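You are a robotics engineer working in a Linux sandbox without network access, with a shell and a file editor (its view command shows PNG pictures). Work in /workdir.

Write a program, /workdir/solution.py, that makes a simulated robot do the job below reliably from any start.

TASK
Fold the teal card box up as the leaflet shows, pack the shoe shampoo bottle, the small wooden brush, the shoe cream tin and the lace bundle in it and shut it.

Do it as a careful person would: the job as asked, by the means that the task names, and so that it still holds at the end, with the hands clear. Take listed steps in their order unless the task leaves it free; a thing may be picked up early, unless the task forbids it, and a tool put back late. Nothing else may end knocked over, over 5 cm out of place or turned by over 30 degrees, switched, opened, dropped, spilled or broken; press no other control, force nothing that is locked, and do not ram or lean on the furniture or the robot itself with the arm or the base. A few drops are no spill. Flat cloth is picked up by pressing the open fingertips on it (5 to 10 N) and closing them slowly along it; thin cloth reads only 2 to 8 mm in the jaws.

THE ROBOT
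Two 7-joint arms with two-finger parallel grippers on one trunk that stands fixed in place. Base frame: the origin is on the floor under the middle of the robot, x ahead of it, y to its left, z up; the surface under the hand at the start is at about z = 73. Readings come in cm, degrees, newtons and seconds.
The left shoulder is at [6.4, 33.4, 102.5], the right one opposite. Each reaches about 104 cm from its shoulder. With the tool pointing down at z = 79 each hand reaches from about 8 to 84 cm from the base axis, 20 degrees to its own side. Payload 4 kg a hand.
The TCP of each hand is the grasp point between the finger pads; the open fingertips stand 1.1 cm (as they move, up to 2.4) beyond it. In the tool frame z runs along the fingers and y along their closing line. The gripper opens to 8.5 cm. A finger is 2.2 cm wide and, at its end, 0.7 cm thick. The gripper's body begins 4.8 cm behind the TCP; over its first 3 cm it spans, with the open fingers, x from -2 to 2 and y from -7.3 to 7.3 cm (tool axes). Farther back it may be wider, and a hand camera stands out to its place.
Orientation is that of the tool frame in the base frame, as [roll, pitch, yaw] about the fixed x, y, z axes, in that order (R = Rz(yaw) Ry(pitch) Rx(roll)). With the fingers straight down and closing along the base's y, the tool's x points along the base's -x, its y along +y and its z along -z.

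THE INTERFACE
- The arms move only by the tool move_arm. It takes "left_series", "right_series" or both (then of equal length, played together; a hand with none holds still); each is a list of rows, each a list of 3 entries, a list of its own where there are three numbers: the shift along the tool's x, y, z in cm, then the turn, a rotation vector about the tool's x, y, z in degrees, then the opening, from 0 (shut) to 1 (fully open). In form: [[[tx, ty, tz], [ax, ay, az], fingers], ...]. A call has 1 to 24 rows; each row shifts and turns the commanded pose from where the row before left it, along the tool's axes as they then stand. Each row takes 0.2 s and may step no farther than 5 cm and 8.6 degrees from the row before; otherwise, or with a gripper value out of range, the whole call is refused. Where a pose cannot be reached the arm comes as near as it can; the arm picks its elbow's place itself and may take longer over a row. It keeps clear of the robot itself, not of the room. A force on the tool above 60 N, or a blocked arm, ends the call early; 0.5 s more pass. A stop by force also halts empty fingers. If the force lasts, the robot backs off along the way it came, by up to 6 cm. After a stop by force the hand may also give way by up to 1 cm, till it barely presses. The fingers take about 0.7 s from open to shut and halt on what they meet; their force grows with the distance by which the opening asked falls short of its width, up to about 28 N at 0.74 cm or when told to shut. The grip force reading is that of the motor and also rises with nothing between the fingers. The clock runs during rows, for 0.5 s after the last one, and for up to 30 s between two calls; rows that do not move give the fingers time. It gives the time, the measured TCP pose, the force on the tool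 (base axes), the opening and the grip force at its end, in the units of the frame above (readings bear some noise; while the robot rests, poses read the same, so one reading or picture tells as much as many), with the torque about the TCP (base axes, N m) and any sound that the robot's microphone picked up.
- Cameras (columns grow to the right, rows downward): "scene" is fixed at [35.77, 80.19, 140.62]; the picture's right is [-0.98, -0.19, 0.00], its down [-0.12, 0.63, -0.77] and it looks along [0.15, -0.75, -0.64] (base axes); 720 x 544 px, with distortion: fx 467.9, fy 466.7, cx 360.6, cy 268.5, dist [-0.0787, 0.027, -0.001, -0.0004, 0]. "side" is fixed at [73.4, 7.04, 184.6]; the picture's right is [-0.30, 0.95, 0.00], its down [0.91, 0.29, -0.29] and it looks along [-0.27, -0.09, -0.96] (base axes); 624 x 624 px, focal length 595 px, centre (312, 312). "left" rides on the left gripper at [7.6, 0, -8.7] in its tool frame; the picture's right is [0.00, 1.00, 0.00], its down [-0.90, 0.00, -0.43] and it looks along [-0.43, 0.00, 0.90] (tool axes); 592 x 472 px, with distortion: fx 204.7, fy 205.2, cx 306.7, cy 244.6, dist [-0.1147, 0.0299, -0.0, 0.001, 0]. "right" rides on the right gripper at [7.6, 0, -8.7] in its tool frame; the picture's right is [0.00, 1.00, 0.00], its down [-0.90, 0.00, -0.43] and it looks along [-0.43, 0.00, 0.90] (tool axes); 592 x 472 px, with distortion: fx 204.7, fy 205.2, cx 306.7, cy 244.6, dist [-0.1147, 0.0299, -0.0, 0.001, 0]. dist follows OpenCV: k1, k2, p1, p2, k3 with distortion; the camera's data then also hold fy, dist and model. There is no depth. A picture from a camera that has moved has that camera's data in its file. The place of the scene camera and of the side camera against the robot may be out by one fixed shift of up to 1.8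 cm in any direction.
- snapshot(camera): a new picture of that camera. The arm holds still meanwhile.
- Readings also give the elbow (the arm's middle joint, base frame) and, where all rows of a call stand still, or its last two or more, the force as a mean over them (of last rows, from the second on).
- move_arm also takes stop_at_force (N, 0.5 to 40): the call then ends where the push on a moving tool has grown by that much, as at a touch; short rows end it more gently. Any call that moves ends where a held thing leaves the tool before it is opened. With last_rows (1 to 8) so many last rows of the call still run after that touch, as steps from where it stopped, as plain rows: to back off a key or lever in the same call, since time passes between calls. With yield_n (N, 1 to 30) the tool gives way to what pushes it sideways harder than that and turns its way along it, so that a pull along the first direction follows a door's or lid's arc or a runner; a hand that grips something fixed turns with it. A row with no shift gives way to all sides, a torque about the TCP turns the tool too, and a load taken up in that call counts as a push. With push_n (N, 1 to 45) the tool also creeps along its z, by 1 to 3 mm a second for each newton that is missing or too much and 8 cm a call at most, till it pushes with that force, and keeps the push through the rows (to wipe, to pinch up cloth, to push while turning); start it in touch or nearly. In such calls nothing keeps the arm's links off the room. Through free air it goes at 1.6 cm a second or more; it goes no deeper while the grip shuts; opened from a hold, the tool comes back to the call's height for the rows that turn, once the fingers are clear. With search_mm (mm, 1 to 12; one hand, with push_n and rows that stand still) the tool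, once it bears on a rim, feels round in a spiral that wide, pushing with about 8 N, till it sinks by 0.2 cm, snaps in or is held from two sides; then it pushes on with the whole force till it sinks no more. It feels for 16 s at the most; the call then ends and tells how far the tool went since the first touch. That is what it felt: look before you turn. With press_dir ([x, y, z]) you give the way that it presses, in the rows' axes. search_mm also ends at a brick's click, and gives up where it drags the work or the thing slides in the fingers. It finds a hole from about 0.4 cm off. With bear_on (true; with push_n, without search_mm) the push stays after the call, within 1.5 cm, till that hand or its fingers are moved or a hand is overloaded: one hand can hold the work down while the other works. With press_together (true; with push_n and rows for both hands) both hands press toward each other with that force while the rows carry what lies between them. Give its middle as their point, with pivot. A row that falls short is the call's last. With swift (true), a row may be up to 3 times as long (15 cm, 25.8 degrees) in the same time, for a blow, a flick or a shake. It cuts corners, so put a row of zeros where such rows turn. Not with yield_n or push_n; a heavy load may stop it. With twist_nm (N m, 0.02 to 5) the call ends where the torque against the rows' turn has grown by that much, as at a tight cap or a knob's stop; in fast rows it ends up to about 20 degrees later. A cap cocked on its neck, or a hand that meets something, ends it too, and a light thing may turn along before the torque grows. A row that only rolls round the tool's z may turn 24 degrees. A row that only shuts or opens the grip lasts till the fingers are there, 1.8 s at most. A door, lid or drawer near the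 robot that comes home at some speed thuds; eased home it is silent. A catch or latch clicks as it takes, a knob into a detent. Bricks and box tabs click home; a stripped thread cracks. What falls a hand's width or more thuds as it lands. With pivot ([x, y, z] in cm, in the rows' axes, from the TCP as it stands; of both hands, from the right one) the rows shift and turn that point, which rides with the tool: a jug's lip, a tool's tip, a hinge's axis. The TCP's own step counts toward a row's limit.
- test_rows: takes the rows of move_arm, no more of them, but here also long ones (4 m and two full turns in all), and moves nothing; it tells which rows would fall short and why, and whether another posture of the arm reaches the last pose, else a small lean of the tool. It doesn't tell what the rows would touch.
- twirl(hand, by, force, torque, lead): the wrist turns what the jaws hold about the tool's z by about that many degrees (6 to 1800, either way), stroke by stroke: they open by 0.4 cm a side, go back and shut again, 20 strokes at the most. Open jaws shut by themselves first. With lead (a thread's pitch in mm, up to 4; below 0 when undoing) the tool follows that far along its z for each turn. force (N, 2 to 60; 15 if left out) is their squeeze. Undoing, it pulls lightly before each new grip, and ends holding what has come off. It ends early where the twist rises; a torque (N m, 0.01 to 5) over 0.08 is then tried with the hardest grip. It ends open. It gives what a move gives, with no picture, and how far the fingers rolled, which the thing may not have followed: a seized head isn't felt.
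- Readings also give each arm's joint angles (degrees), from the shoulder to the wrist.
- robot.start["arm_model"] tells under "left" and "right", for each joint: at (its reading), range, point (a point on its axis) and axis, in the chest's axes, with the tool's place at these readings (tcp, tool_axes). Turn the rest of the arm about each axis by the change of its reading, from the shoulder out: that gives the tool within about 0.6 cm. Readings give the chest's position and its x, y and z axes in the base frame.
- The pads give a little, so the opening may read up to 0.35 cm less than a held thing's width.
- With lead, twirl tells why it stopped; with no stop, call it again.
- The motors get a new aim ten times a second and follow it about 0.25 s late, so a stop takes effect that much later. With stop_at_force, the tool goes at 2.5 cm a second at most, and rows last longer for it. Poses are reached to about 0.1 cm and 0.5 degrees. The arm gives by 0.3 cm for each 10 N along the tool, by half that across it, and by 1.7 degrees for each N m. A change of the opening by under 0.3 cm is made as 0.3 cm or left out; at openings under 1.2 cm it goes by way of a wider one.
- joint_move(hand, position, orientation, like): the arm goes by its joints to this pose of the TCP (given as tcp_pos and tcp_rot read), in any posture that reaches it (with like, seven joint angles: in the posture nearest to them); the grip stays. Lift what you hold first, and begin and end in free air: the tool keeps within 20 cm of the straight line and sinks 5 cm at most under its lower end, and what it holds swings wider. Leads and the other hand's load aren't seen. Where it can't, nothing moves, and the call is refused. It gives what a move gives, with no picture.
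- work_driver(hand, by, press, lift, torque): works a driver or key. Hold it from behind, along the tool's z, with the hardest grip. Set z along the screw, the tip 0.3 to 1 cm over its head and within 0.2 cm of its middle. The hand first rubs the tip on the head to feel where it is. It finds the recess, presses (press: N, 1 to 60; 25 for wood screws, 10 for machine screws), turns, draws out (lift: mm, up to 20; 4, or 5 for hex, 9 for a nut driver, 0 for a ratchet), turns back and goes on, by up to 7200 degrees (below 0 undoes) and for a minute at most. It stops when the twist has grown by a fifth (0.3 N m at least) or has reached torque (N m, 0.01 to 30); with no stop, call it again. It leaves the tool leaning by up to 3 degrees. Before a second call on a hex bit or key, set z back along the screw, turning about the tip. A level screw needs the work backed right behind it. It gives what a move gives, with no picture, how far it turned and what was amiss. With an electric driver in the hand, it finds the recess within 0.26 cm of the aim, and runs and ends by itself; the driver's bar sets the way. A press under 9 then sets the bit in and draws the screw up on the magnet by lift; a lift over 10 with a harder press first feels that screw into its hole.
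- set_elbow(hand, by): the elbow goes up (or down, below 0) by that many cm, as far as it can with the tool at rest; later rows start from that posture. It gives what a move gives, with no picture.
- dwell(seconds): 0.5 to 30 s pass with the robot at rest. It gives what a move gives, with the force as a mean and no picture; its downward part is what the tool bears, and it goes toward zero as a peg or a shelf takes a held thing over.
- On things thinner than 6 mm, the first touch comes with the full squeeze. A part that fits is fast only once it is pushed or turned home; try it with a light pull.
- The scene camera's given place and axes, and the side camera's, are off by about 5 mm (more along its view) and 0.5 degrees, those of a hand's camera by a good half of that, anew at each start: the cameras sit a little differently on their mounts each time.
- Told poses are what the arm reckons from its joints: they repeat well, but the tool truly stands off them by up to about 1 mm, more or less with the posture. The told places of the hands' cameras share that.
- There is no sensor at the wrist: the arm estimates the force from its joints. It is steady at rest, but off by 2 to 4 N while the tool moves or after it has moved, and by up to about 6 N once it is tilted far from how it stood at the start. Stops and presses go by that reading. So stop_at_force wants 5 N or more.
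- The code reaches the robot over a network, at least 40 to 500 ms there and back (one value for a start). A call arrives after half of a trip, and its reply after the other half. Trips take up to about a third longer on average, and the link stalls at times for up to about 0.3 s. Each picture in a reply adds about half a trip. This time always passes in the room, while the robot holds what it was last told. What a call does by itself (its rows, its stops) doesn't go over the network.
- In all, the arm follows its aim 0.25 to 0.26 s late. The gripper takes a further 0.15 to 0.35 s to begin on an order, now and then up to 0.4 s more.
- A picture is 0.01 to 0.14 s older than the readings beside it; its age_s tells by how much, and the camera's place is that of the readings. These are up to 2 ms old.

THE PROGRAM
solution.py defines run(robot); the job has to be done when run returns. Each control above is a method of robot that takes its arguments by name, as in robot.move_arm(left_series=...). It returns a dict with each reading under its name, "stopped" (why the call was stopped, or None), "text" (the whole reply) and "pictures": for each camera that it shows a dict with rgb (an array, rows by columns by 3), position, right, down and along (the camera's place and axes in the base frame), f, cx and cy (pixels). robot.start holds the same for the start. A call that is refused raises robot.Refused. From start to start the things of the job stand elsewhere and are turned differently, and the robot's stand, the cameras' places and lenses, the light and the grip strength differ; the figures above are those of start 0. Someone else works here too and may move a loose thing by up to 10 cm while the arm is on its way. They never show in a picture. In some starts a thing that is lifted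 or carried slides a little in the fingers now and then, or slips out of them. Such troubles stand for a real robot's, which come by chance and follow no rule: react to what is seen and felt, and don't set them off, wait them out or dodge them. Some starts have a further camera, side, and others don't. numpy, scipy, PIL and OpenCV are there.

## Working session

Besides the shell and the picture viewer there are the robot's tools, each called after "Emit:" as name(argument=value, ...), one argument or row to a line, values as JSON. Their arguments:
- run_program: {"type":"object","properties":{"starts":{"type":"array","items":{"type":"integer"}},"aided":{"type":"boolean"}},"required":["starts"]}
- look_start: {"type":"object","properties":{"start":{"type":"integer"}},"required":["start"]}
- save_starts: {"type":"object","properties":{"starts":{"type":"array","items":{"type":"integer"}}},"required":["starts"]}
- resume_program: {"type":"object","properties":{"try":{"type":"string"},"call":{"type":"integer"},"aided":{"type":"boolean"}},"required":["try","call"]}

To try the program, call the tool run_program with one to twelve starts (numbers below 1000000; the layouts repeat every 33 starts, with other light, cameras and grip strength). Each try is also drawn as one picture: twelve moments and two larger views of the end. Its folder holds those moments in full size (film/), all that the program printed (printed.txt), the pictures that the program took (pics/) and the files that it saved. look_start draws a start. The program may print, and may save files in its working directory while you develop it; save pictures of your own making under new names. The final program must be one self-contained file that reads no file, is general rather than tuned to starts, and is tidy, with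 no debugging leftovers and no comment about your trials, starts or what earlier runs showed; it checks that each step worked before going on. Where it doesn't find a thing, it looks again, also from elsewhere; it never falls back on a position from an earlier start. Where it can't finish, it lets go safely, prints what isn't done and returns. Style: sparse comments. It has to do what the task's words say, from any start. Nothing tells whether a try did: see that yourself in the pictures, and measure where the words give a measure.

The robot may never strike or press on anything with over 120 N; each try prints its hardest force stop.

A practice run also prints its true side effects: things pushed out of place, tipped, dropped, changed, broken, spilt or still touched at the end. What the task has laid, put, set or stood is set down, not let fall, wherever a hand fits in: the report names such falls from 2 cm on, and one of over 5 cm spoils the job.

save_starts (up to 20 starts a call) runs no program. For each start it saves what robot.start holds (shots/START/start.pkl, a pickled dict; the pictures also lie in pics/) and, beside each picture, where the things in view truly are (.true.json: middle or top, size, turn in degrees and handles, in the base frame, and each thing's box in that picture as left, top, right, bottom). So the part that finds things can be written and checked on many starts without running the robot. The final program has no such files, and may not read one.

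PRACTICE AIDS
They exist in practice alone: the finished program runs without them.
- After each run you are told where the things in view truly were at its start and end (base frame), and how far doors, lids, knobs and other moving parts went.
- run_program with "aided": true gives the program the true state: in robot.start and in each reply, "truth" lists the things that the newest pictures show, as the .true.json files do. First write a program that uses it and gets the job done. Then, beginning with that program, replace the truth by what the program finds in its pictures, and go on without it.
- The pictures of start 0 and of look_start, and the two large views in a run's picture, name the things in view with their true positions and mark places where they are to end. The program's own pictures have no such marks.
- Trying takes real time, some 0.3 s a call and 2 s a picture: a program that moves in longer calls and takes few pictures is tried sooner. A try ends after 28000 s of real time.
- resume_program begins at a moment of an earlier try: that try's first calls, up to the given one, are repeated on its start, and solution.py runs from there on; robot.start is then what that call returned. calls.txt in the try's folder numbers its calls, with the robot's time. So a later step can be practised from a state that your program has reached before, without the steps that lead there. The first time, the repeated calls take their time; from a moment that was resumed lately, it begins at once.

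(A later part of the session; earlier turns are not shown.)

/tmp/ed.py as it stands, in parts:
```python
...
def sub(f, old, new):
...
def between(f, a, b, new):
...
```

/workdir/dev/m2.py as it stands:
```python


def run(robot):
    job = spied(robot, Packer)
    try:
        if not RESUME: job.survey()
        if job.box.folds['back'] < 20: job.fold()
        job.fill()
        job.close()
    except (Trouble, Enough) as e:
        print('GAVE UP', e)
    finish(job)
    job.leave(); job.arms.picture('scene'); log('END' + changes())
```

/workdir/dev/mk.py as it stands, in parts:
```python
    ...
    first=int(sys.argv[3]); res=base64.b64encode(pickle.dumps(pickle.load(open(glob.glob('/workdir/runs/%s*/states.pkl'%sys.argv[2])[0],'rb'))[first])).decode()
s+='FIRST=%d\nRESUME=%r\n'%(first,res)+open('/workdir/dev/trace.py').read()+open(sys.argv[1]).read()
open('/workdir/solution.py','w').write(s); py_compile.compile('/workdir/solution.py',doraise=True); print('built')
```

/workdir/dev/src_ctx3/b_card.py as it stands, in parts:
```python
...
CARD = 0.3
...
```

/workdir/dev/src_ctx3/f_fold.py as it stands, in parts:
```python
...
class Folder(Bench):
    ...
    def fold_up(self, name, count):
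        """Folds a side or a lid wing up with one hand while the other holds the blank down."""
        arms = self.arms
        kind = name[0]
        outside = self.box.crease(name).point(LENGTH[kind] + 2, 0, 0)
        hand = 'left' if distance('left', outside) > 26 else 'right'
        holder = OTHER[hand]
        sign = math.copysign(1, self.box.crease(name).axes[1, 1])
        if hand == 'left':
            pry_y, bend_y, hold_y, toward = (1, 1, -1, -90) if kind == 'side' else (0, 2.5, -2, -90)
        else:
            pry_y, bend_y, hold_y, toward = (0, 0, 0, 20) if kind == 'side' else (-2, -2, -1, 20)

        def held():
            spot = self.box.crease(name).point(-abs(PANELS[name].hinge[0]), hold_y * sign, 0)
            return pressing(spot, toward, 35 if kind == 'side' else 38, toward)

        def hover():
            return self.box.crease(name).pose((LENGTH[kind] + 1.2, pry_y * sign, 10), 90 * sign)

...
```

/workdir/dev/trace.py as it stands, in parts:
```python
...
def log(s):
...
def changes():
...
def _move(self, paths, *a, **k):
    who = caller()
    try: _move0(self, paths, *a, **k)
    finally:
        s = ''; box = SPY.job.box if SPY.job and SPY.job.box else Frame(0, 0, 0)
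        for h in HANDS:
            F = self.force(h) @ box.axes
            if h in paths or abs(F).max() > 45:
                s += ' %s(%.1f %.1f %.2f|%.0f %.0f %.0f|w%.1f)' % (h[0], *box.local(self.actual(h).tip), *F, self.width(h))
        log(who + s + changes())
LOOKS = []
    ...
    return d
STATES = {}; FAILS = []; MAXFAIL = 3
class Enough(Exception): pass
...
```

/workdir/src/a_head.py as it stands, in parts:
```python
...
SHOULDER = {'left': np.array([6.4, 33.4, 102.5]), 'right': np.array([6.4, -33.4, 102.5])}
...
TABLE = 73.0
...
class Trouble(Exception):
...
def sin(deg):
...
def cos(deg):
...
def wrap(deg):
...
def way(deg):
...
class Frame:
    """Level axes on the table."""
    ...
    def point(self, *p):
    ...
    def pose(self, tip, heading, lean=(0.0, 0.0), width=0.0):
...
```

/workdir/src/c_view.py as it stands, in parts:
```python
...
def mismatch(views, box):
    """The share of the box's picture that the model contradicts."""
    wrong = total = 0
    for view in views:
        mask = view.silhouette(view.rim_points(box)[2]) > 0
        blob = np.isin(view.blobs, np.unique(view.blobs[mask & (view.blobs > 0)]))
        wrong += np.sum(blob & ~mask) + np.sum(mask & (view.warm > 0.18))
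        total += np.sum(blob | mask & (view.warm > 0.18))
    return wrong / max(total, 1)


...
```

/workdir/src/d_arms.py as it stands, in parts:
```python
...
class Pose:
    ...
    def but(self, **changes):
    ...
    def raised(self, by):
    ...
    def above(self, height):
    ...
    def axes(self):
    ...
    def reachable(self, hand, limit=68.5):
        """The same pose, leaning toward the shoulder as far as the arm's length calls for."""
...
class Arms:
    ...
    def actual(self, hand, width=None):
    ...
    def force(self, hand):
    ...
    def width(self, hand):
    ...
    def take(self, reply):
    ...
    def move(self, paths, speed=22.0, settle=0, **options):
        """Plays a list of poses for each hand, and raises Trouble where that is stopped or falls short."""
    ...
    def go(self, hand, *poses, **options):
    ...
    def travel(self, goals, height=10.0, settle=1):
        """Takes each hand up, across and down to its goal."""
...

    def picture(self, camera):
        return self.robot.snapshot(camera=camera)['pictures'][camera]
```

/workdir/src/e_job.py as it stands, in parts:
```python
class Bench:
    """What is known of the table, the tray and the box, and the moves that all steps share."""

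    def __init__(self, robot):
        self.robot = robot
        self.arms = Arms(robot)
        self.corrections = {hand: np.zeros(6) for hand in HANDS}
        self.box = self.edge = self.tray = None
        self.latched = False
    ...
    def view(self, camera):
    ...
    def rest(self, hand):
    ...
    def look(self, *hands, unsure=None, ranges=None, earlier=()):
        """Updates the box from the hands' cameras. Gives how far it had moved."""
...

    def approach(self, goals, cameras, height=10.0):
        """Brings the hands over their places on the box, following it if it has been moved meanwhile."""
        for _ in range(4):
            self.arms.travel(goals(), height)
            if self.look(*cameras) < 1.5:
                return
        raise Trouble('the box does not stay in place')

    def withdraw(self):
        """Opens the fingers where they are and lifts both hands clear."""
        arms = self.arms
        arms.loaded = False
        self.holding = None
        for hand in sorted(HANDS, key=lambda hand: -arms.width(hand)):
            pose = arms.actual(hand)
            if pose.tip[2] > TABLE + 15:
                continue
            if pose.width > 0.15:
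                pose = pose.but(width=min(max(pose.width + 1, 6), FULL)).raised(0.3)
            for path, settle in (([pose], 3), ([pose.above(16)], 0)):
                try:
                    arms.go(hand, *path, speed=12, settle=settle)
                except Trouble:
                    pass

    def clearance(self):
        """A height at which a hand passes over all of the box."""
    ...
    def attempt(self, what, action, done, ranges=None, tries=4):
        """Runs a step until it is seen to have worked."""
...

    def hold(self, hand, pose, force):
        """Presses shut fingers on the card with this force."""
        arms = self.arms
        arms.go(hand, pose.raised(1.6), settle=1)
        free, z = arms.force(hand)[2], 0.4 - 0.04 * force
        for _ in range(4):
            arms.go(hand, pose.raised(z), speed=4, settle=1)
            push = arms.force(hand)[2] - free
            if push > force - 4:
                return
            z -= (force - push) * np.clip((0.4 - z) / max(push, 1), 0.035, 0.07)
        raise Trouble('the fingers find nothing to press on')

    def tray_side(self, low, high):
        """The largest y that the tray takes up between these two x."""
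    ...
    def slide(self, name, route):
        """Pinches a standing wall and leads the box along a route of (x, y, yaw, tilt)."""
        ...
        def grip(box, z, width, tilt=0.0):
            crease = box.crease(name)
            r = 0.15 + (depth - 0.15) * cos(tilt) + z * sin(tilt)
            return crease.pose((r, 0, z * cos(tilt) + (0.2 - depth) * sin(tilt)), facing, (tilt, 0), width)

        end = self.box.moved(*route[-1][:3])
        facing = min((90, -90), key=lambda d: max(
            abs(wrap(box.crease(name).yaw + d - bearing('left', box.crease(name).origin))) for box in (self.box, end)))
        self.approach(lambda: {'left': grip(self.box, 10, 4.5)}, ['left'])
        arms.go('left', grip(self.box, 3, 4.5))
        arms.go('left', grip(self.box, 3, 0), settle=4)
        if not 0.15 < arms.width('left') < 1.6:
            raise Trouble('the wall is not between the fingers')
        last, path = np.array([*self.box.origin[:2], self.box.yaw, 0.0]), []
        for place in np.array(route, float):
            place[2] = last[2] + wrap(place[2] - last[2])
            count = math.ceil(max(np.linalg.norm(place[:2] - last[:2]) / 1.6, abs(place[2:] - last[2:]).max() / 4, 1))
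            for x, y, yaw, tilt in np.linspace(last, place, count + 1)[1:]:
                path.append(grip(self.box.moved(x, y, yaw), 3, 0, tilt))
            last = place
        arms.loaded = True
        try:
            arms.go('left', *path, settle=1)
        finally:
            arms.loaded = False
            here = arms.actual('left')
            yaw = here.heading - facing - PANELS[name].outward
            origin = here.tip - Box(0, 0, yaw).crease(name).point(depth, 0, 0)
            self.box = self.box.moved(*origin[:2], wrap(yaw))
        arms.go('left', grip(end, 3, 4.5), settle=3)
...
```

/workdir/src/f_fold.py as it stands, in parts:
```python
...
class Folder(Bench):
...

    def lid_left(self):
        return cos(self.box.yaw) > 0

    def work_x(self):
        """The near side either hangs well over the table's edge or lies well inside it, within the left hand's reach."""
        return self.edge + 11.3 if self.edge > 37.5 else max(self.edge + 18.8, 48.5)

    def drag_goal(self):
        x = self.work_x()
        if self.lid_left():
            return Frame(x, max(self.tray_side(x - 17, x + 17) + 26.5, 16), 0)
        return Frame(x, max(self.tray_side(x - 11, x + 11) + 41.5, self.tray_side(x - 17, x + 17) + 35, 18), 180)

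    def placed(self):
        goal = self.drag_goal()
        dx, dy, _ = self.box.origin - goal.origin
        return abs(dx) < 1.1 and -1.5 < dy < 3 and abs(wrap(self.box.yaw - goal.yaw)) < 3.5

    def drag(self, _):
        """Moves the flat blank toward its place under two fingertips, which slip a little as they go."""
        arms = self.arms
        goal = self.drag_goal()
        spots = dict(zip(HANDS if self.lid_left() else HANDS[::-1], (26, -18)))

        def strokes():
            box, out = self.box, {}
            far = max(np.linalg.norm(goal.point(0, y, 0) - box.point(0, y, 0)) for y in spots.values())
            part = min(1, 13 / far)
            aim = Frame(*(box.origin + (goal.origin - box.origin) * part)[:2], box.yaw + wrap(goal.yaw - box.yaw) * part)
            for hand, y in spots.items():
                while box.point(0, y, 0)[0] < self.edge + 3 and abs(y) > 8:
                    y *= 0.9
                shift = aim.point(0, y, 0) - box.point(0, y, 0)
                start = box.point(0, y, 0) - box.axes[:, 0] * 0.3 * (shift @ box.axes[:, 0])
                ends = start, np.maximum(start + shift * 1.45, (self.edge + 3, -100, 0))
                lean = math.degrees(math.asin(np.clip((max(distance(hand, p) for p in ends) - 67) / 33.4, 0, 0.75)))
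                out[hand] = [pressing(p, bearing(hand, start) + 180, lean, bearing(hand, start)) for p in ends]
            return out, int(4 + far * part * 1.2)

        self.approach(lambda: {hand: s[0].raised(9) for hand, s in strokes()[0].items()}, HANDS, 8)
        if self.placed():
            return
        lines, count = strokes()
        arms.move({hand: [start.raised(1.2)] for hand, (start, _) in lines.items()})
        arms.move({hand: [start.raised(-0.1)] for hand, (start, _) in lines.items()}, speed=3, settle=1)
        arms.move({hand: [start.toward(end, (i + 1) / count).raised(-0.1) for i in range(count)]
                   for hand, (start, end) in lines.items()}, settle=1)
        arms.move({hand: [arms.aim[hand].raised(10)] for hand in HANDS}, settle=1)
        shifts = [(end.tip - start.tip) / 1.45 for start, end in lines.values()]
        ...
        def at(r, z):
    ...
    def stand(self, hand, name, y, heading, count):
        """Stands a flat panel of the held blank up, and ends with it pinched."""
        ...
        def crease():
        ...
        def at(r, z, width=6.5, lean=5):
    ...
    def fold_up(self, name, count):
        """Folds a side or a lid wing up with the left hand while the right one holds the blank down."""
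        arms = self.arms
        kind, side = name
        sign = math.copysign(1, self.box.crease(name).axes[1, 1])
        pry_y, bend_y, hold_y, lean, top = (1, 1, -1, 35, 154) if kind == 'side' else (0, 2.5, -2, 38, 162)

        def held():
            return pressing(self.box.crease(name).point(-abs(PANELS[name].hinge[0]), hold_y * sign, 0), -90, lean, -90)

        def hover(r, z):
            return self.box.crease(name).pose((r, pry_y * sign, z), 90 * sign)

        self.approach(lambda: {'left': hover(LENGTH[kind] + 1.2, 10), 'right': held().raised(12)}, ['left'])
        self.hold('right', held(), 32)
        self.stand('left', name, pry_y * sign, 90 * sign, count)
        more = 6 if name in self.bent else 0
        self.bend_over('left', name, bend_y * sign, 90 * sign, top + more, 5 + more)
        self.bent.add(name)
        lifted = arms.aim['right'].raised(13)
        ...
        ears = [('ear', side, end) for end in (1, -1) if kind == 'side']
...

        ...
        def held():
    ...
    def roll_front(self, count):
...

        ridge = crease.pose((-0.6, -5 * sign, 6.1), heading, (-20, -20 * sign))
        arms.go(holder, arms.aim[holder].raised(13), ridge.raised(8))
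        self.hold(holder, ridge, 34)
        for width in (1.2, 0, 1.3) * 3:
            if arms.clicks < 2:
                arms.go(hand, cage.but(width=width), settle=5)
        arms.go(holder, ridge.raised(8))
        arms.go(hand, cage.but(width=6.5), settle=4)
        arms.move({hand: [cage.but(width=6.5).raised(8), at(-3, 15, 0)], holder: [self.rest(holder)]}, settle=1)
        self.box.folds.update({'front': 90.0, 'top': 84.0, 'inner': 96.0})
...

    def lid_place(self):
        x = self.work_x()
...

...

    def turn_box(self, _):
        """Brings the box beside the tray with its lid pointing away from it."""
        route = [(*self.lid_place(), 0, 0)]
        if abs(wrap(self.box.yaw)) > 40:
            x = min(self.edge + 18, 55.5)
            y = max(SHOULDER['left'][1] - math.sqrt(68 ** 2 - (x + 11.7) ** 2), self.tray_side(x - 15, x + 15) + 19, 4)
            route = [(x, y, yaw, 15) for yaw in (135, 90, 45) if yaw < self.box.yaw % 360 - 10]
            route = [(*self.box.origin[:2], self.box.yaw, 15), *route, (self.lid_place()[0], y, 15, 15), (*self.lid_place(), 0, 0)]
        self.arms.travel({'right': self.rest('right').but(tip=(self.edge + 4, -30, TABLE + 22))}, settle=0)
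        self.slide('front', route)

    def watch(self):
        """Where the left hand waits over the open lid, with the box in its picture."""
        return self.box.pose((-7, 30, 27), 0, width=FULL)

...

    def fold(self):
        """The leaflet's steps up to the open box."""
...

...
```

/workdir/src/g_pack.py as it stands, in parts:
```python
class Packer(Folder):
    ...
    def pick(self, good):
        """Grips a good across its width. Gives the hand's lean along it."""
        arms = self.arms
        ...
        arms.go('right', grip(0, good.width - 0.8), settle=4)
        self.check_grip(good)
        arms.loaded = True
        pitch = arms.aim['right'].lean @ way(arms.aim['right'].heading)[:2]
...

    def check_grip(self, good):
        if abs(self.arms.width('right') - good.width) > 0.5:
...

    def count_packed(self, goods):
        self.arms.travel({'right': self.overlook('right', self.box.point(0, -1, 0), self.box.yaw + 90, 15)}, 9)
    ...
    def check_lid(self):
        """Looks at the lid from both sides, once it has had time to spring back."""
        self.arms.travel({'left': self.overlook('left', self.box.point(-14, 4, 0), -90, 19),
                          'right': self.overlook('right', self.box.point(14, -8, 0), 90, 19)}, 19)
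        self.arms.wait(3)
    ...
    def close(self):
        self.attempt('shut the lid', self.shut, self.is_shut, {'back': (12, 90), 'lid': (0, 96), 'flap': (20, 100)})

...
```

View /workdir/view/s.png

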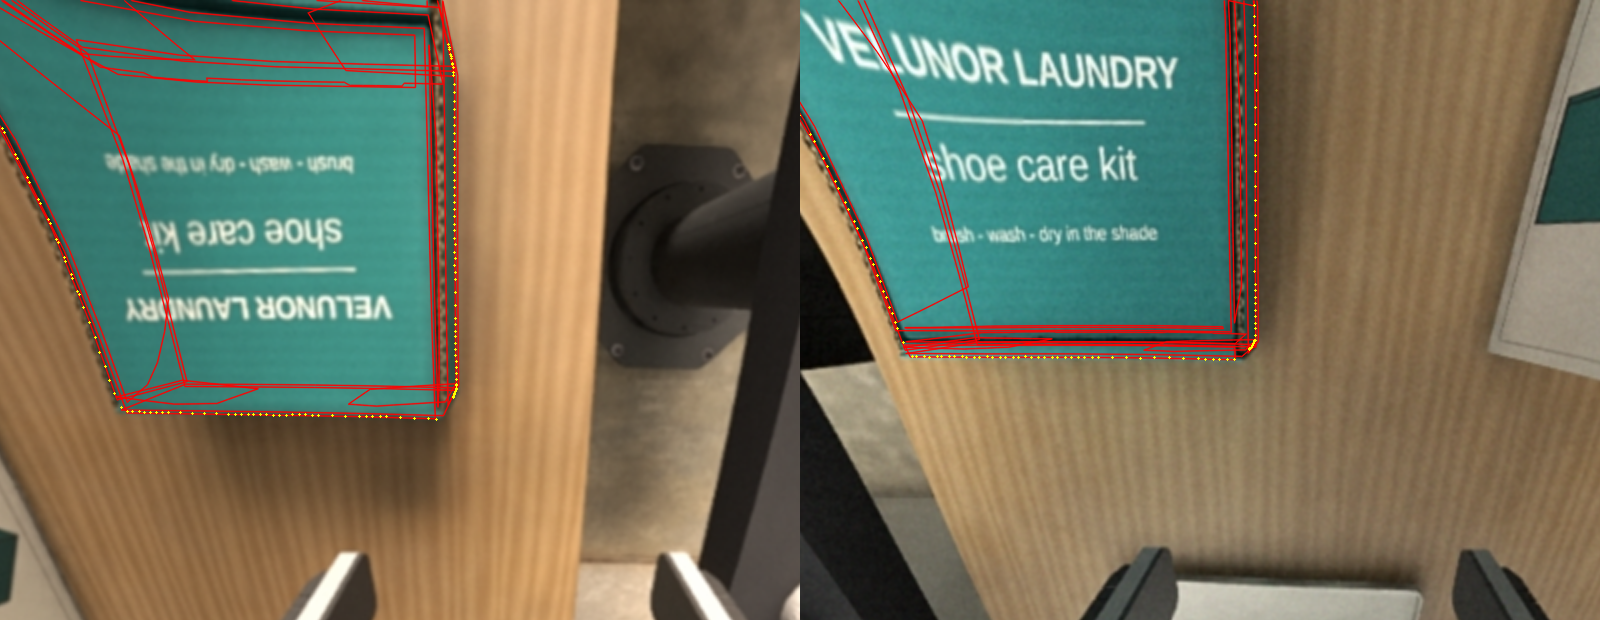

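```bash
cd /workdir; cat > /tmp/b.py <<'E'
exec(open('/workdir/tools/ed.py').read())
between('src/c_view.py',"        wrong += np.sum(blob & ~mask)","    return wrong / max",'''        wood = cv2.connectedComponents((view.warm > 0.18).astype(np.uint8))[1]
        table = np.isin(wood, np.unique(wood[~mask & (wood > 0)]))
        wrong += np.sum(blob & ~mask) + np.sum(mask & table)
        total += np.sum(blob | mask & table)
''')
sub('src/d_arms.py',"    def picture(",'''    def lower_elbow(self, hand, by):
        self.take(self.robot.set_elbow(hand=hand, by=-by))

    def picture(''')
f='src/e_job.py'
between(f,"    def approach(","    def withdraw(",'''    def work_x(self):
        """The near panels either hang well over the table's edge or lie well inside it, within the left hand's reach."""
        return self.edge + 11 if self.edge > 37.5 else max(self.edge + 18.8, 48.5)

    def lid_left(self):
        return cos(self.box.yaw) > 0

    def work_place(self):
        """Where the box is worked on: square to the table's edge, clear of the tray and in reach of both hands."""
        x = self.work_x()
        if self.latched:
            return Frame(x, max(self.tray_side(x - 14, x + 14) + 14, 4), 0)
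        if self.lid_left():
            return Frame(x, max(self.tray_side(x - 17, x + 17) + 26.5, 16), 0)
        return Frame(x, max(self.tray_side(x - 11, x + 11) + 41.5, self.tray_side(x - 17, x + 17) + 35, 18), 180)

    def in_place(self, slack=0.0):
        goal = self.work_place()
        dx, dy, _ = self.box.origin - goal.origin
        return (abs(dx) < 1.1 + slack and -1.5 - slack < dy < 3 + 2 * slack
                and abs(wrap(self.box.yaw - goal.yaw)) < 3.5 + 3 * slack)

    def approach(self, goals, cameras, height=10.0, anywhere=False):
        """Brings the hands over their places on the box, following it if it has been moved meanwhile."""
        for _ in range(4):
            self.arms.travel(goals(), height)
            if self.look(*cameras) < 1.5:
                return
            if not anywhere and not self.in_place(SLACK):
                raise Trouble('the box has been moved')
        raise Trouble('the box does not stay in place')

''')
sub(f,"class Bench:","SLACK = 2.0\n\n\nclass Bench:")
sub(f,'''    def hold(self, hand, pose, force):
        """Presses shut fingers on the card with this force."""''','''    def hold(self, hand, pose, force, brace=None):
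        """Presses shut fingers on the card with this force, braced against a push from the direction given."""''')
sub(f,'''            if push > force - 4:
                return
''','''            if push > force - 4:
                if brace is not None:
                    arms.go(hand, pose.but(tip=pose.tip + way(brace) * 1.1).raised(z), speed=4)
                return
''')
sub(f,"self.approach(lambda: {'left': grip(self.box, 10, 4.5)}, ['left'])","self.approach(lambda: {'left': grip(self.box, 10, 4.5)}, ['left'], self.clearance(), anywhere=True)")
f='src/f_fold.py'
between(f,"    def lid_left(","    def drag(","")
sub(f,"        goal = self.drag_goal()\n        spots","        goal = self.work_place()\n        self.holding = None\n        spots")
sub(f,"HANDS, 8)\n        if self.placed():","HANDS, 9, anywhere=True)\n        if self.in_place():")
sub(f,"        self.hold('right', held(), 32)\n        self.stand('left', name","        self.hold('right', held(), 37, self.box.crease(name).yaw)\n        self.stand('left', name")
sub(f,"        arms.go(holder, arms.aim[holder].raised(13), ridge.raised(8))\n","""        if hand == 'left':
            arms.lower_elbow(hand, 9)
        arms.go(holder, arms.aim[holder].raised(10), ridge.raised(4))
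""")
sub(f,"        arms.go(holder, ridge.raised(8))\n        arms.go(hand, cage.but(width=6.5), settle=4)\n        arms.move({hand: [cage.but(width=6.5).raised(8), at(-3, 15, 0)], holder: [self.rest(holder)]}, settle=1)",
"        arms.go(holder, ridge.raised(4), self.rest(holder))\n        arms.go(hand, cage.but(width=6.5), settle=4)\n        arms.go(hand, cage.but(width=6.5).raised(8), at(-3, 15, 0), settle=1)")
between(f,"    def lid_place(","    def watch(",'''    def turn_box(self, _):
        """Brings the box beside the tray. To turn it round, its lid is lifted and swung past the robot."""
        goal = self.work_place()
        route = [(*goal.origin[:2], 0, 0)]
        if abs(wrap(self.box.yaw)) > 40:
            x = min(self.edge + 19, 55.5)
            y = max(SHOULDER['left'][1] - math.sqrt(68 ** 2 - (x + 11.7) ** 2), self.tray_side(x - 15, x + 15) + 19, 4)
            swing = [(x, y, yaw, 15) for yaw in (135, 90, 45) if yaw < self.box.yaw % 360 - 10]
            route = [(*self.box.origin[:2], self.box.yaw, 15), *swing, (goal.origin[0], y, 15, 15), *route]
        self.arms.travel({'right': self.rest('right').but(tip=(self.edge + 4, -30, TABLE + 22))}, settle=0)
        self.slide('front', route)

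''')
between(f,"    def fold(self):",None,'''    def put_in_place(self):
        if self.latched:
            self.attempt('move the box beside the tray', self.turn_box, self.in_place)
        elif self.box.folds['front'] < 20:
            self.attempt('lay the blank straight', self.drag, self.in_place, tries=10)

    def step(self, what, action, done, ranges, exact=False):
        """Attempts a step, and first brings the box back whenever it has strayed."""
        def act(count):
            if not self.in_place(0 if exact and count else SLACK):
                self.put_in_place()
            action(count)

        self.attempt(what, act, done, ranges, 6)

    def fold(self):
        """The leaflet's steps up to the open box."""
        def angle(name):
            return self.box.folds[name]

        near = -1 if self.lid_left() else 1
        if not self.latched:
            self.put_in_place()
        for name in (('side', near), ('side', -near)):
            self.step('fold a side up', partial(self.fold_up, name), lambda: angle(name) > 82, {name: (0, 96)}, True)
        for name in [('ear', side, end) for side in (near, -near) for end in (1, -1)]:
            self.step('fold an ear in', partial(self.fold_ear, name), lambda: angle(name) > 70, {name: (-36, 96)})
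        self.step('lock the front wall', self.roll_front, lambda: angle('front') > 82, {'front': (0, 90), 'inner': (0, 120)})
        self.latched = True
        self.box.folds.update({'front': 90.0, 'top': 84.0, 'inner': 96.0})
        self.put_in_place()
        for name in (('wing', -1), ('wing', 1)):
            self.step('fold a lid wing up', partial(self.fold_up, name), lambda: angle(name) > 88, {name: (0, 108)}, True)
        self.step('raise the lid', self.raise_lid, lambda: angle('back') > 20, {'back': (0, 60), 'flap': (0, 96)})


''')
f='src/g_pack.py'
between(f,"        arms.loaded = True\n        pitch","    def check_grip(",'''        return arms.aim['right']

''')
sub(f,"Grips a good across its width. Gives the hand's lean along it.","Grips a good across its width. Gives the hand's pose.")
between(f,"    def check_grip(","    def count_packed(",'''    def grips(self, good):
        return abs(self.arms.width('right') - good.width) < 0.5

    def set_down(self, good, pose):
        """Lowers the good in the fingers until it touches, at about this pose, and lets go."""
        arms = self.arms
        arms.go('right', pose.raised(1.4), speed=10, settle=1)
        try:
            arms.go('right', pose.raised(-0.3), stop_at_force=8)
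        except Trouble:
            if not self.grips(good):
                raise
        arms.loaded = False
        down = arms.actual('right').but(width=good.width + 0.9)
        arms.go('right', down.raised(0.1), settle=3)
        arms.go('right', down.but(tip=down.tip - down.axes()[:, 2] * 8))

    def pack(self, good, _):
        arms = self.arms

        def over(z):
            x, y = good.place
            z += CARD + 0.7 * cos(good.lean) + good.width / 2 * sin(abs(good.lean))
            return self.box.pose((x + 0.7 * sin(good.lean), y, z), 90, (good.lean, home.lean @ way(home.heading)[:2]), home.width)

        arms.travel({'left': self.watch()}, 27, settle=0)
        home = self.pick(good)
        self.goods[good.name] = None
        if not self.grips(good):
            raise Trouble(f'the {good.name} is not between the fingers')
        arms.loaded = True
        try:
            arms.go('right', home.raised(2), speed=10)
            arms.go('right', home.above(9).reachable('right', 70.5), over(7.8), settle=1)
            if not self.grips(good):
                raise Trouble(f'the {good.name} slipped out of the fingers')
            if self.look('left') > 0.3:
                self.approach(lambda: {'right': over(7.8)}, ['left'], 9, anywhere=True)
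            self.set_down(good, over(0))
        except Trouble:
            if arms.loaded and self.grips(good):
                arms.go('right', arms.aim['right'].above(10), home.above(10).reachable('right', 70.5))
                self.set_down(good, home)
            raise
        self.count_packed([good])

''')
sub(f,"        self.check_grip(good)\n        return arms.aim","        return arms.aim")
sub(f,"self.box.point(-14, 4, 0), -90, 19)","self.box.point(-14, 0, 0), -90, 22)")
sub(f,"self.box.point(14, -8, 0), 90, 19)}, 19)","self.box.point(14, -1, 0), 90, 22)}, 22)")
sub(f,"self.attempt('shut the lid', self.shut","self.step('shut the lid', self.shut")
sub('dev/trace.py',"        log(who + s + changes())","        if 'roll_front' in who and 'right' in paths and SPY.job.box.folds['top'] == 50: s += ' elb%s' % np.round(self.read['left_elbow'])\n        log(who + s + changes())")
sub('dev/trace.py',"MAXFAIL = 3","MAXFAIL = 4")
E
python3 /tmp/b.py; grep -n "drag_goal\|placed()\|lid_place\|lid_ready\|check_grip" src/*.py | grep -v "box.placed\|self.placed().items"; python3 dev/mk.py dev/m2.py
```

```text
built
```

Emit:
run_program(
  starts=[15,2],
  aided=true,
)

```text
start 15: the program ran to its end; ended at 538 s after 262 calls; force stops 0; side effects: none; picture: runs/043_start15/film.png
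truly, at the start (base frame, cm): teal card box middle [43.3, 23.4, 73.1], turned 178.0 degrees; shoe shampoo bottle middle [57.2, -34.4, 74.4], turned -123.0 degrees; teal card box inside top [43.3, 23.2, 73.3], turned 178.0 degrees; small wooden brush middle [51.7, -30.7, 74.5], turned -128.0 degrees; shoe cream tin middle [45.9, -26.8, 74.4], turned -125.0 degrees; lace bundle middle [40.2, -22.9, 74.3], turned -121.0 degrees; cream goods tray middle [48.9, -28.8, 73.6], turned -125.0 degrees; teal card box back wall middle [42.8, 11.3, 73.1], turned to -0.0 degrees (shut 90.0, open 0.0); teal card box lid flap middle [41.9, -11.3, 73.1], turned to 0.0 degrees (shut 90.0, open 0.0); teal card box lid middle [42.4, -0.2, 73.1], turned to 0.0 degrees (shut 90.0, open 0.0); teal card box left back ear middle [55.9, 11.1, 73.1], turned to 0.0 degrees (shut 90.0, open 0.0); teal card box right back ear middle [29.8, 12.1, 73.1], turned to 0.0 degrees (shut 90.0, open 0.0); teal card box left lid wing middle [54.3, -1.1, 73.1], turned to 0.0 degrees (shut 90.0, open 0.0); teal card box left side middle [56.4, 22.8, 73.1], turned to 0.0 degrees (shut 90.0, open 0.0); teal card box right lid wing middle [30.4, -0.1, 73.1], turned to 0.0 degrees (shut 90.0, open 0.0); teal card box right side middle [30.3, 23.9, 73.1], turned to -0.0 degrees (shut 90.0, open 0.0)
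truly, at the end (base frame, cm): teal card box middle [53.7, 29.9, 73.2], turned -180.0 degrees; shoe shampoo bottle middle [57.2, -34.4, 74.4], turned -123.0 degrees; teal card box inside top [53.7, 29.7, 73.3], turned -180.0 degrees; small wooden brush middle [51.7, -30.7, 74.5], turned -128.0 degrees; shoe cream tin middle [45.9, -26.8, 74.4], turned -125.0 degrees; lace bundle middle [40.2, -22.9, 74.3], turned -121.0 degrees; teal card box inner wall middle [53.7, 40.1, 79.6], turned to 73.2 degrees (shut 90.0, open 0.0); teal card box wall top middle [53.6, 42.7, 78.1], turned to 30.4 degrees (shut 90.0, open 0.0); teal card box right front ear middle [46.5, 38.8, 76.1], turned to 87.4 degrees (shut 90.0, open 0.0); cream goods tray middle [48.9, -28.8, 73.6], turned -125.0 degrees; teal card box front wall middle [53.6, 40.8, 75.5], turned to 52.0 degrees (shut 90.0, open 0.0); teal card box right side middle [43.6, 29.8, 76.1], turned to 90.0 degrees (shut 90.0, open 0.0); teal card box lid flap middle [54.0, -4.8, 73.2], turned to 0.0 degrees (shut 90.0, open 0.0); teal card box left front ear middle [60.9, 38.9, 76.1], turned to 87.7 degrees (shut 90.0, open 0.0); teal card box right lid wing middle [41.9, 5.8, 73.2], turned to 0.1 degrees (shut 90.0, open 0.0); teal card box right back ear middle [46.6, 20.7, 76.1], turned to 84.4 degrees (shut 90.0, open 0.0)
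truly, parts that move: teal card box back wall turns from 90 (shut) to 0 (open) degrees: -0 at the start, -0.1 to 0.3 on the way, -0.1 at the end; teal card box lid flap turns from 90 (shut) to 0 (open) degrees: 0 at the start, 0 to 0 on the way, 0 at the end; teal card box lid turns from 90 (shut) to 0 (open) degrees: 0 at the start, 0 to 0.1 on the way, 0 at the end; teal card box left back ear turns from 90 (shut) to 0 (open) degrees: 0 at the start, -48.1 to 150.2 on the way, 83.8 at the end; teal card box right back ear turns from 90 (shut) to 0 (open) degrees: 0 at the start, -48.6 to 150.4 on the way, 84.4 at the end; teal card box left lid wing turns from 90 (shut) to 0 (open) degrees: 0 at the start, 0 to 0 on the way, 0 at the end; teal card box left side turns from 90 (shut) to 0 (open) degrees: 0 at the start, 0 to 151.7 on the way, 90 at the end; teal card box right lid wing turns from 90 (shut) to 0 (open) degrees: 0 at the start, 0 to 0.1 on the way, 0.1 at the end
lock the front wall: right hand out of reach, approached as far as the arm can: row 5 (row 5: the arm would meet the other arm; short by 3.4 cm and 6.0 degrees)
lock the front wall: right hand out of reach, approached as far as the arm can: row 4 (row 4: the arm would meet the other arm; short by 2.7 cm and 5.0 degrees)
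lock the front wall: right hand out of reach, approached as far as the arm can: row 4 (row 4: the arm would meet the other arm; short by 2.7 cm and 5.0 degrees)
lock the front wall: right hand out of reach, approached as far as the arm can: row 4 (row 4: the arm would meet the other arm; short by 2.7 cm and 5.0 degrees)
lock the front wall: right hand out of reach, approached as far as the arm can: row 4 (row 4: the arm would meet the other arm; short by 2.8 cm and 5.0 degrees)
GAVE UP lock the front wall
end 260 533.2 ['lock the front wall', 'lock the front wall', 'lock the front wall', 'lock the front wall', 'lock the front wall']

start 2: the program ran to its end; ended at 532 s after 299 calls; force stops 0; side effects: none; picture: runs/043_start2/film.png
truly, at the start (base frame, cm): teal card box middle [66.9, 28.6, 73.1], turned 143.0 degrees; shoe shampoo bottle middle [75.7, -16.0, 74.4], turned -57.0 degrees; teal card box inside top [66.8, 28.4, 73.3], turned 143.0 degrees; small wooden brush middle [70.0, -19.5, 74.5], turned -62.0 degrees; shoe cream tin middle [64.0, -23.0, 74.4], turned -59.0 degrees; lace bundle middle [58.1, -26.6, 74.3], turned -55.0 degrees; teal card box lid middle [52.8, 9.6, 73.1], turned to 0.0 degrees (shut 90.0, open 0.0); teal card box back wall middle [59.7, 18.9, 73.1], turned to -0.0 degrees (shut 90.0, open 0.0); teal card box right lid wing middle [43.0, 16.5, 73.1], turned to 0.0 degrees (shut 90.0, open 0.0); teal card box right back ear middle [49.5, 26.9, 73.1], turned to 0.0 degrees (shut 90.0, open 0.0); teal card box lid flap middle [46.2, 0.7, 73.1], turned to 0.0 degrees (shut 90.0, open 0.0); teal card box left lid wing middle [62.2, 2.2, 73.1], turned to 0.0 degrees (shut 90.0, open 0.0); teal card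 box right side middle [56.5, 36.4, 73.1], turned to 0.0 degrees (shut 90.0, open 0.0); teal card box left back ear middle [70.4, 11.3, 73.1], turned to 0.0 degrees (shut 90.0, open 0.0); teal card box left side middle [77.4, 20.7, 73.1], turned to 0.0 degrees (shut 90.0, open 0.0); cream goods tray middle [67.1, -21.2, 73.6], turned -59.0 degrees
truly, at the end (base frame, cm): teal card box middle [58.6, 26.2, 73.2], turned 178.0 degrees; shoe shampoo bottle middle [75.7, -16.0, 74.4], turned -57.0 degrees; teal card box inside top [58.6, 26.1, 73.3], turned 178.0 degrees; small wooden brush middle [70.0, -19.5, 74.5], turned -62.0 degrees; shoe cream tin middle [64.0, -23.0, 74.4], turned -59.0 degrees; lace bundle middle [58.1, -26.6, 74.3], turned -55.0 degrees; teal card box inner wall middle [58.9, 36.6, 79.7], turned to 73.1 degrees (shut 90.0, open 0.0); teal card box wall top middle [59.0, 39.0, 78.1], turned to 26.6 degrees (shut 90.0, open 0.0); teal card box right front ear middle [51.6, 35.4, 76.1], turned to 87.0 degrees (shut 90.0, open 0.0); teal card box front wall middle [58.9, 37.2, 75.4], turned to 51.9 degrees (shut 90.0, open 0.0); teal card box lid flap middle [57.5, -8.5, 73.2], turned to 0.0 degrees (shut 90.0, open 0.0); cream goods tray middle [67.1, -21.2, 73.6], turned -59.0 degrees; teal card box right side middle [48.3, 26.5, 76.1], turned to 88.2 degrees (shut 90.0, open 0.0); teal card box left front ear middle [66.2, 35.0, 76.1], turned to 87.2 degrees (shut 90.0, open 0.0); teal card box right lid wing middle [45.9, 2.6, 73.2], turned to 0.1 degrees (shut 90.0, open 0.0); teal card box lid middle [57.9, 2.6, 73.1], turned to 0.0 degrees (shut 90.0, open 0.0)
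truly, parts that move: teal card box lid turns from 90 (shut) to 0 (open) degrees: 0 at the start, 0 to 0.3 on the way, 0 at the end; teal card box back wall turns from 90 (shut) to 0 (open) degrees: -0 at the start, -0.4 to 0.4 on the way, -0 at the end; teal card box right lid wing turns from 90 (shut) to 0 (open) degrees: 0 at the start, 0 to 0.1 on the way, 0.1 at the end; teal card box right back ear turns from 90 (shut) to 0 (open) degrees: 0 at the start, -47.5 to 151.1 on the way, 83.8 at the end; teal card box lid flap turns from 90 (shut) to 0 (open) degrees: 0 at the start, 0 to 0 on the way, 0 at the end; teal card box left lid wing turns from 90 (shut) to 0 (open) degrees: 0 at the start, 0 to 0.1 on the way, 0 at the end; teal card box right side turns from 90 (shut) to 0 (open) degrees: 0 at the start, -0.1 to 151.7 on the way, 88.2 at the end; teal card box left back ear turns from 90 (shut) to 0 (open) degrees: 0 at the start, -38.5 to 150.6 on the way, 84.3 at the end
fold a side up: the finger slipped over the edge of the card
lock the front wall: the card slipped off the finger
lock the front wall: right hand out of reach, approached as far as the arm can: row 5 (row 5: the arm would meet the other arm; short by 3.4 cm and 6.0 degrees)
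lock the front wall: right hand out of reach, approached as far as the arm can: row 4 (row 4: the arm would meet the other arm; short by 0.9 cm and 2.0 degrees)
lock the front wall: right hand out of reach, approached as far as the arm can: row 2 (row 2: the arm would meet the other arm; short by 0.4 cm and 1.0 degrees)
GAVE UP lock the front wall
end 297 527.5 ['fold a side up', 'lock the front wall', 'lock the front wall', 'lock the front wall', 'lock the front wall']
```

```bash
cd /workdir; T="sed -E s/.(seen|db|sh).[0-9.]+//g;s/.cpu0\.[0-9]//"; for n in 15 2; do echo start $n; grep -E "==" runs/043_start$n/trace.txt | cut -c1-40 | tr '\n' ';'; echo; grep -E "elb" runs/043_start$n/trace.txt | cut -c1-150|head -3; done; echo; awk '/== fold a side/{f=1} f' runs/043_start15/trace.txt | grep -E "pry|hold" | head -9 | cut -c1-100; echo;  awk '/== fold a side/{f=1} f' runs/043_start2/trace.txt | grep -E "pry|hold|==" | head -20 | cut -c1-100; awk '/== lock the front wall 0/{f=1} f' runs/043_start2/trace.txt | $T | head -16 | cut -c1-110
```

```text
start 15
8 16 == lay the blank straight 0;17 29 == fold a side up 0;44 83 == fold a side up 0;72 135 == fold an ear in 0;88 172 == fold an ear in 0;99 200 == fold an ear in 0;114 233 == fold an ear in 0;125 261 == lock the front wall 0;165 341 == lock the front wall 1;189 389 == lock the front wall 2;213 438 == lock the front wall 3;237 486 == lock the front wall 4;260 533 == lock the front wall 5;
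156 324 roll_front:1085 r(1.4 0.5 8.70|-2 1 -0|w0.0) elb[ 41.  16. 120.] WT=51 [51.5 27.5 73.1 y180 t0]
180 373 roll_front:1085 r(0.2 2.4 8.06|-2 -0 1|w0.0) elb[ 42.  14. 113.] WT=47 [51.9 28.3 73.2 y-180 t0]
204 421 roll_front:1085 r(0.2 2.3 8.21|-1 1 -1|w0.0) elb[ 42.  15. 113.] WT=47 [52.5 29.1 73.2 y-180 t0]
start 2
8 15 == lay the blank straight 0;17 29 == lay the blank straight 1;26 40 == lay the blank straight 2;35 49 == lay the blank straight 3;44 58 == fold a side up 0;72 106 == fold a side up 0;93 139 == fold a side up 1;122 190 == fold an ear in 0;138 224 == fold an ear in 0;149 252 == fold an ear in 0;164 282 == fold an ear in 0;175 307 == lock the front wall 0;175 307 == lay the blank straight 0;205 354 == lock the front wall 1;246 430 == lock the front wall 2;271 478 == lock the front wall 3;297 528 == lock the front wall 4;
237 415 roll_front:1085 r(1.4 0.1 8.52|1 -2 -1|w0.0) elb[ 43.  18. 116.]
262 462 roll_front:1085 r(0.9 0.9 8.00|1 -1 -1|w0.0) elb[ 44.  16. 109.] [57.7 27.5 73.2 y179 t0]
288 511 roll_front:1085 r(1.0 0.6 8.28|1 -2 -0|w0.0) elb[ 44.  16. 109.] [58.6 27.0 73.2 y178 t0]

20 37 hold:790 r(0.1 1.1 2.13|-3 -1 -0|w0.0)
21 39 hold:793 r(0.0 0.9 0.91|2 5 17|w0.0)
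22 40 hold:793 r(-0.1 0.8 0.89|7 12 34|w0.0)
23 41 hold:797 r(-0.1 0.8 0.89|-4 7 32|w0.0)
25 44 pry:907 l(17.0 -1.0 0.74|0 -2 1|w0.0)
26 45 pry:908 l(17.1 -1.0 0.04|2 -4 9|w0.0)
27 47 pry:910 l(16.3 -1.1 0.04|24 -2 11|w0.0) [49.9 26.7 73.1 y179 t0]
28 49 pry:912 l(15.8 -1.1 0.15|18 -4 -1|w0.0) [50.3 26.7 73.1 y179 t0]
29 52 pry:922 l(14.7 -1.1 3.28|21 -6 6|w0.0) RS=35

44 58 == fold a side up 0
47 64 hold:790 r(-0.1 0.9 2.17|-1 -2 0|w0.0)
48 66 hold:793 r(-0.3 0.7 0.86|4 3 14|w0.0)
49 68 hold:793 r(-0.5 0.6 0.88|8 9 32|w0.0)
50 68 hold:793 r(-0.5 0.5 0.88|10 11 37|w0.0) [56.7 28.0 73.1 y179 t0]
51 70 hold:797 r(-0.5 0.5 0.88|-4 3 31|w0.0)
53 71 pry:907 l(17.1 -1.0 0.78|1 -0 0|w0.0)
54 72 pry:908 l(17.1 -1.0 -0.20|-0 1 0|w0.0)
55 74 pry:910 l(16.2 -1.1 -0.08|21 -3 8|w0.0)
56 76 pry:912 l(16.0 -1.1 0.05|18 -3 -1|w0.0) [57.1 28.0 73.1 y178 t0]
57 79 pry:922 l(14.7 -1.1 3.47|21 -3 11|w0.0) RS=39
58 80 pry:925 l(17.7 -1.0 3.50|2 0 1|w0.0) RS=14
72 106 == fold a side up 0
75 111 hold:790 r(-0.2 0.9 2.18|1 -2 -1|w0.0)
76 112 hold:793 r(-0.3 0.7 0.88|4 4 14|w0.0)
77 114 hold:793 r(-0.5 0.5 0.85|6 8 30|w0.0) [56.4 28.0 73.1 y179 t0]
78 115 hold:793 r(-0.5 0.5 0.85|8 10 35|w0.0)
79 116 hold:797 r(-1.1 0.1 0.87|13 8 34|w0.0) [57.0 28.5 73.1 y179 t0]
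81 118 pry:907 l(-17.1 -1.0 0.88|-1 1 1|w0.0)
82 119 pry:908 l(-17.1 -1.1 0.07|1 2 4|w0.0)
175 307 == lock the front wall 0
175 307 == lay the blank straight 0
176 313 drag:882 l(-1.4 -18.0 8.87|1 -0 -1|w0.0) r(-0.7 25.8 8.97|0 -1 -0|w0.0)
178 313 LOOK drag:882 l wr 0.002 err 0.05 -0.10 -0.4
179 314 drag:886 l(-1.3 -18.0 1.11|2 0 0|w0.0) r(-0.6 25.8 1.23|0 -2 -1|w0.0)
180 316 drag:887 l(-1.4 -18.1 0.31|4 1 8|w0.0) r(-0.7 25.7 0.28|1 -1 5|w0.0)
181 318 drag:888 l(4.3 -15.4 0.32|-4 -1 7|w0.0) r(1.5 28.3 0.26|0 -3 5|w0.0) [55.4 27.3 73.2 y-180 t0]
182 320 drag:890 l(4.7 -15.3 9.84|0 1 1|w0.0) r(1.6 28.6 9.95|1 -2 -0|w0.0)
184 320 LOOK drag:896 l wr 0.002 err 0.06 -0.11 -0.1
185 323 roll_front:1061 l(-0.2 -22.6 9.93|2 1 2|w0.0) r(-0.2 2.9 13.33|1 -2 -1|w0.0)
186 323 LOOK roll_front:1061 l wr 0.003 err 0.06 -0.15 -0.1
187 325 hold:790 r(-0.2 2.9 1.87|2 -2 1|w0.0)
188 326 hold:793 r(-0.3 2.7 0.44|4 0 10|w0.0)
189 327 hold:793 r(-0.4 2.6 0.42|9 7 26|w0.0)
190 328 hold:793 r(-0.4 2.6 0.42|10 8 30|w0.0)
191 328 LOOK stand:939 l wr 0.003 err -0.02 -0.13 -0.2
```

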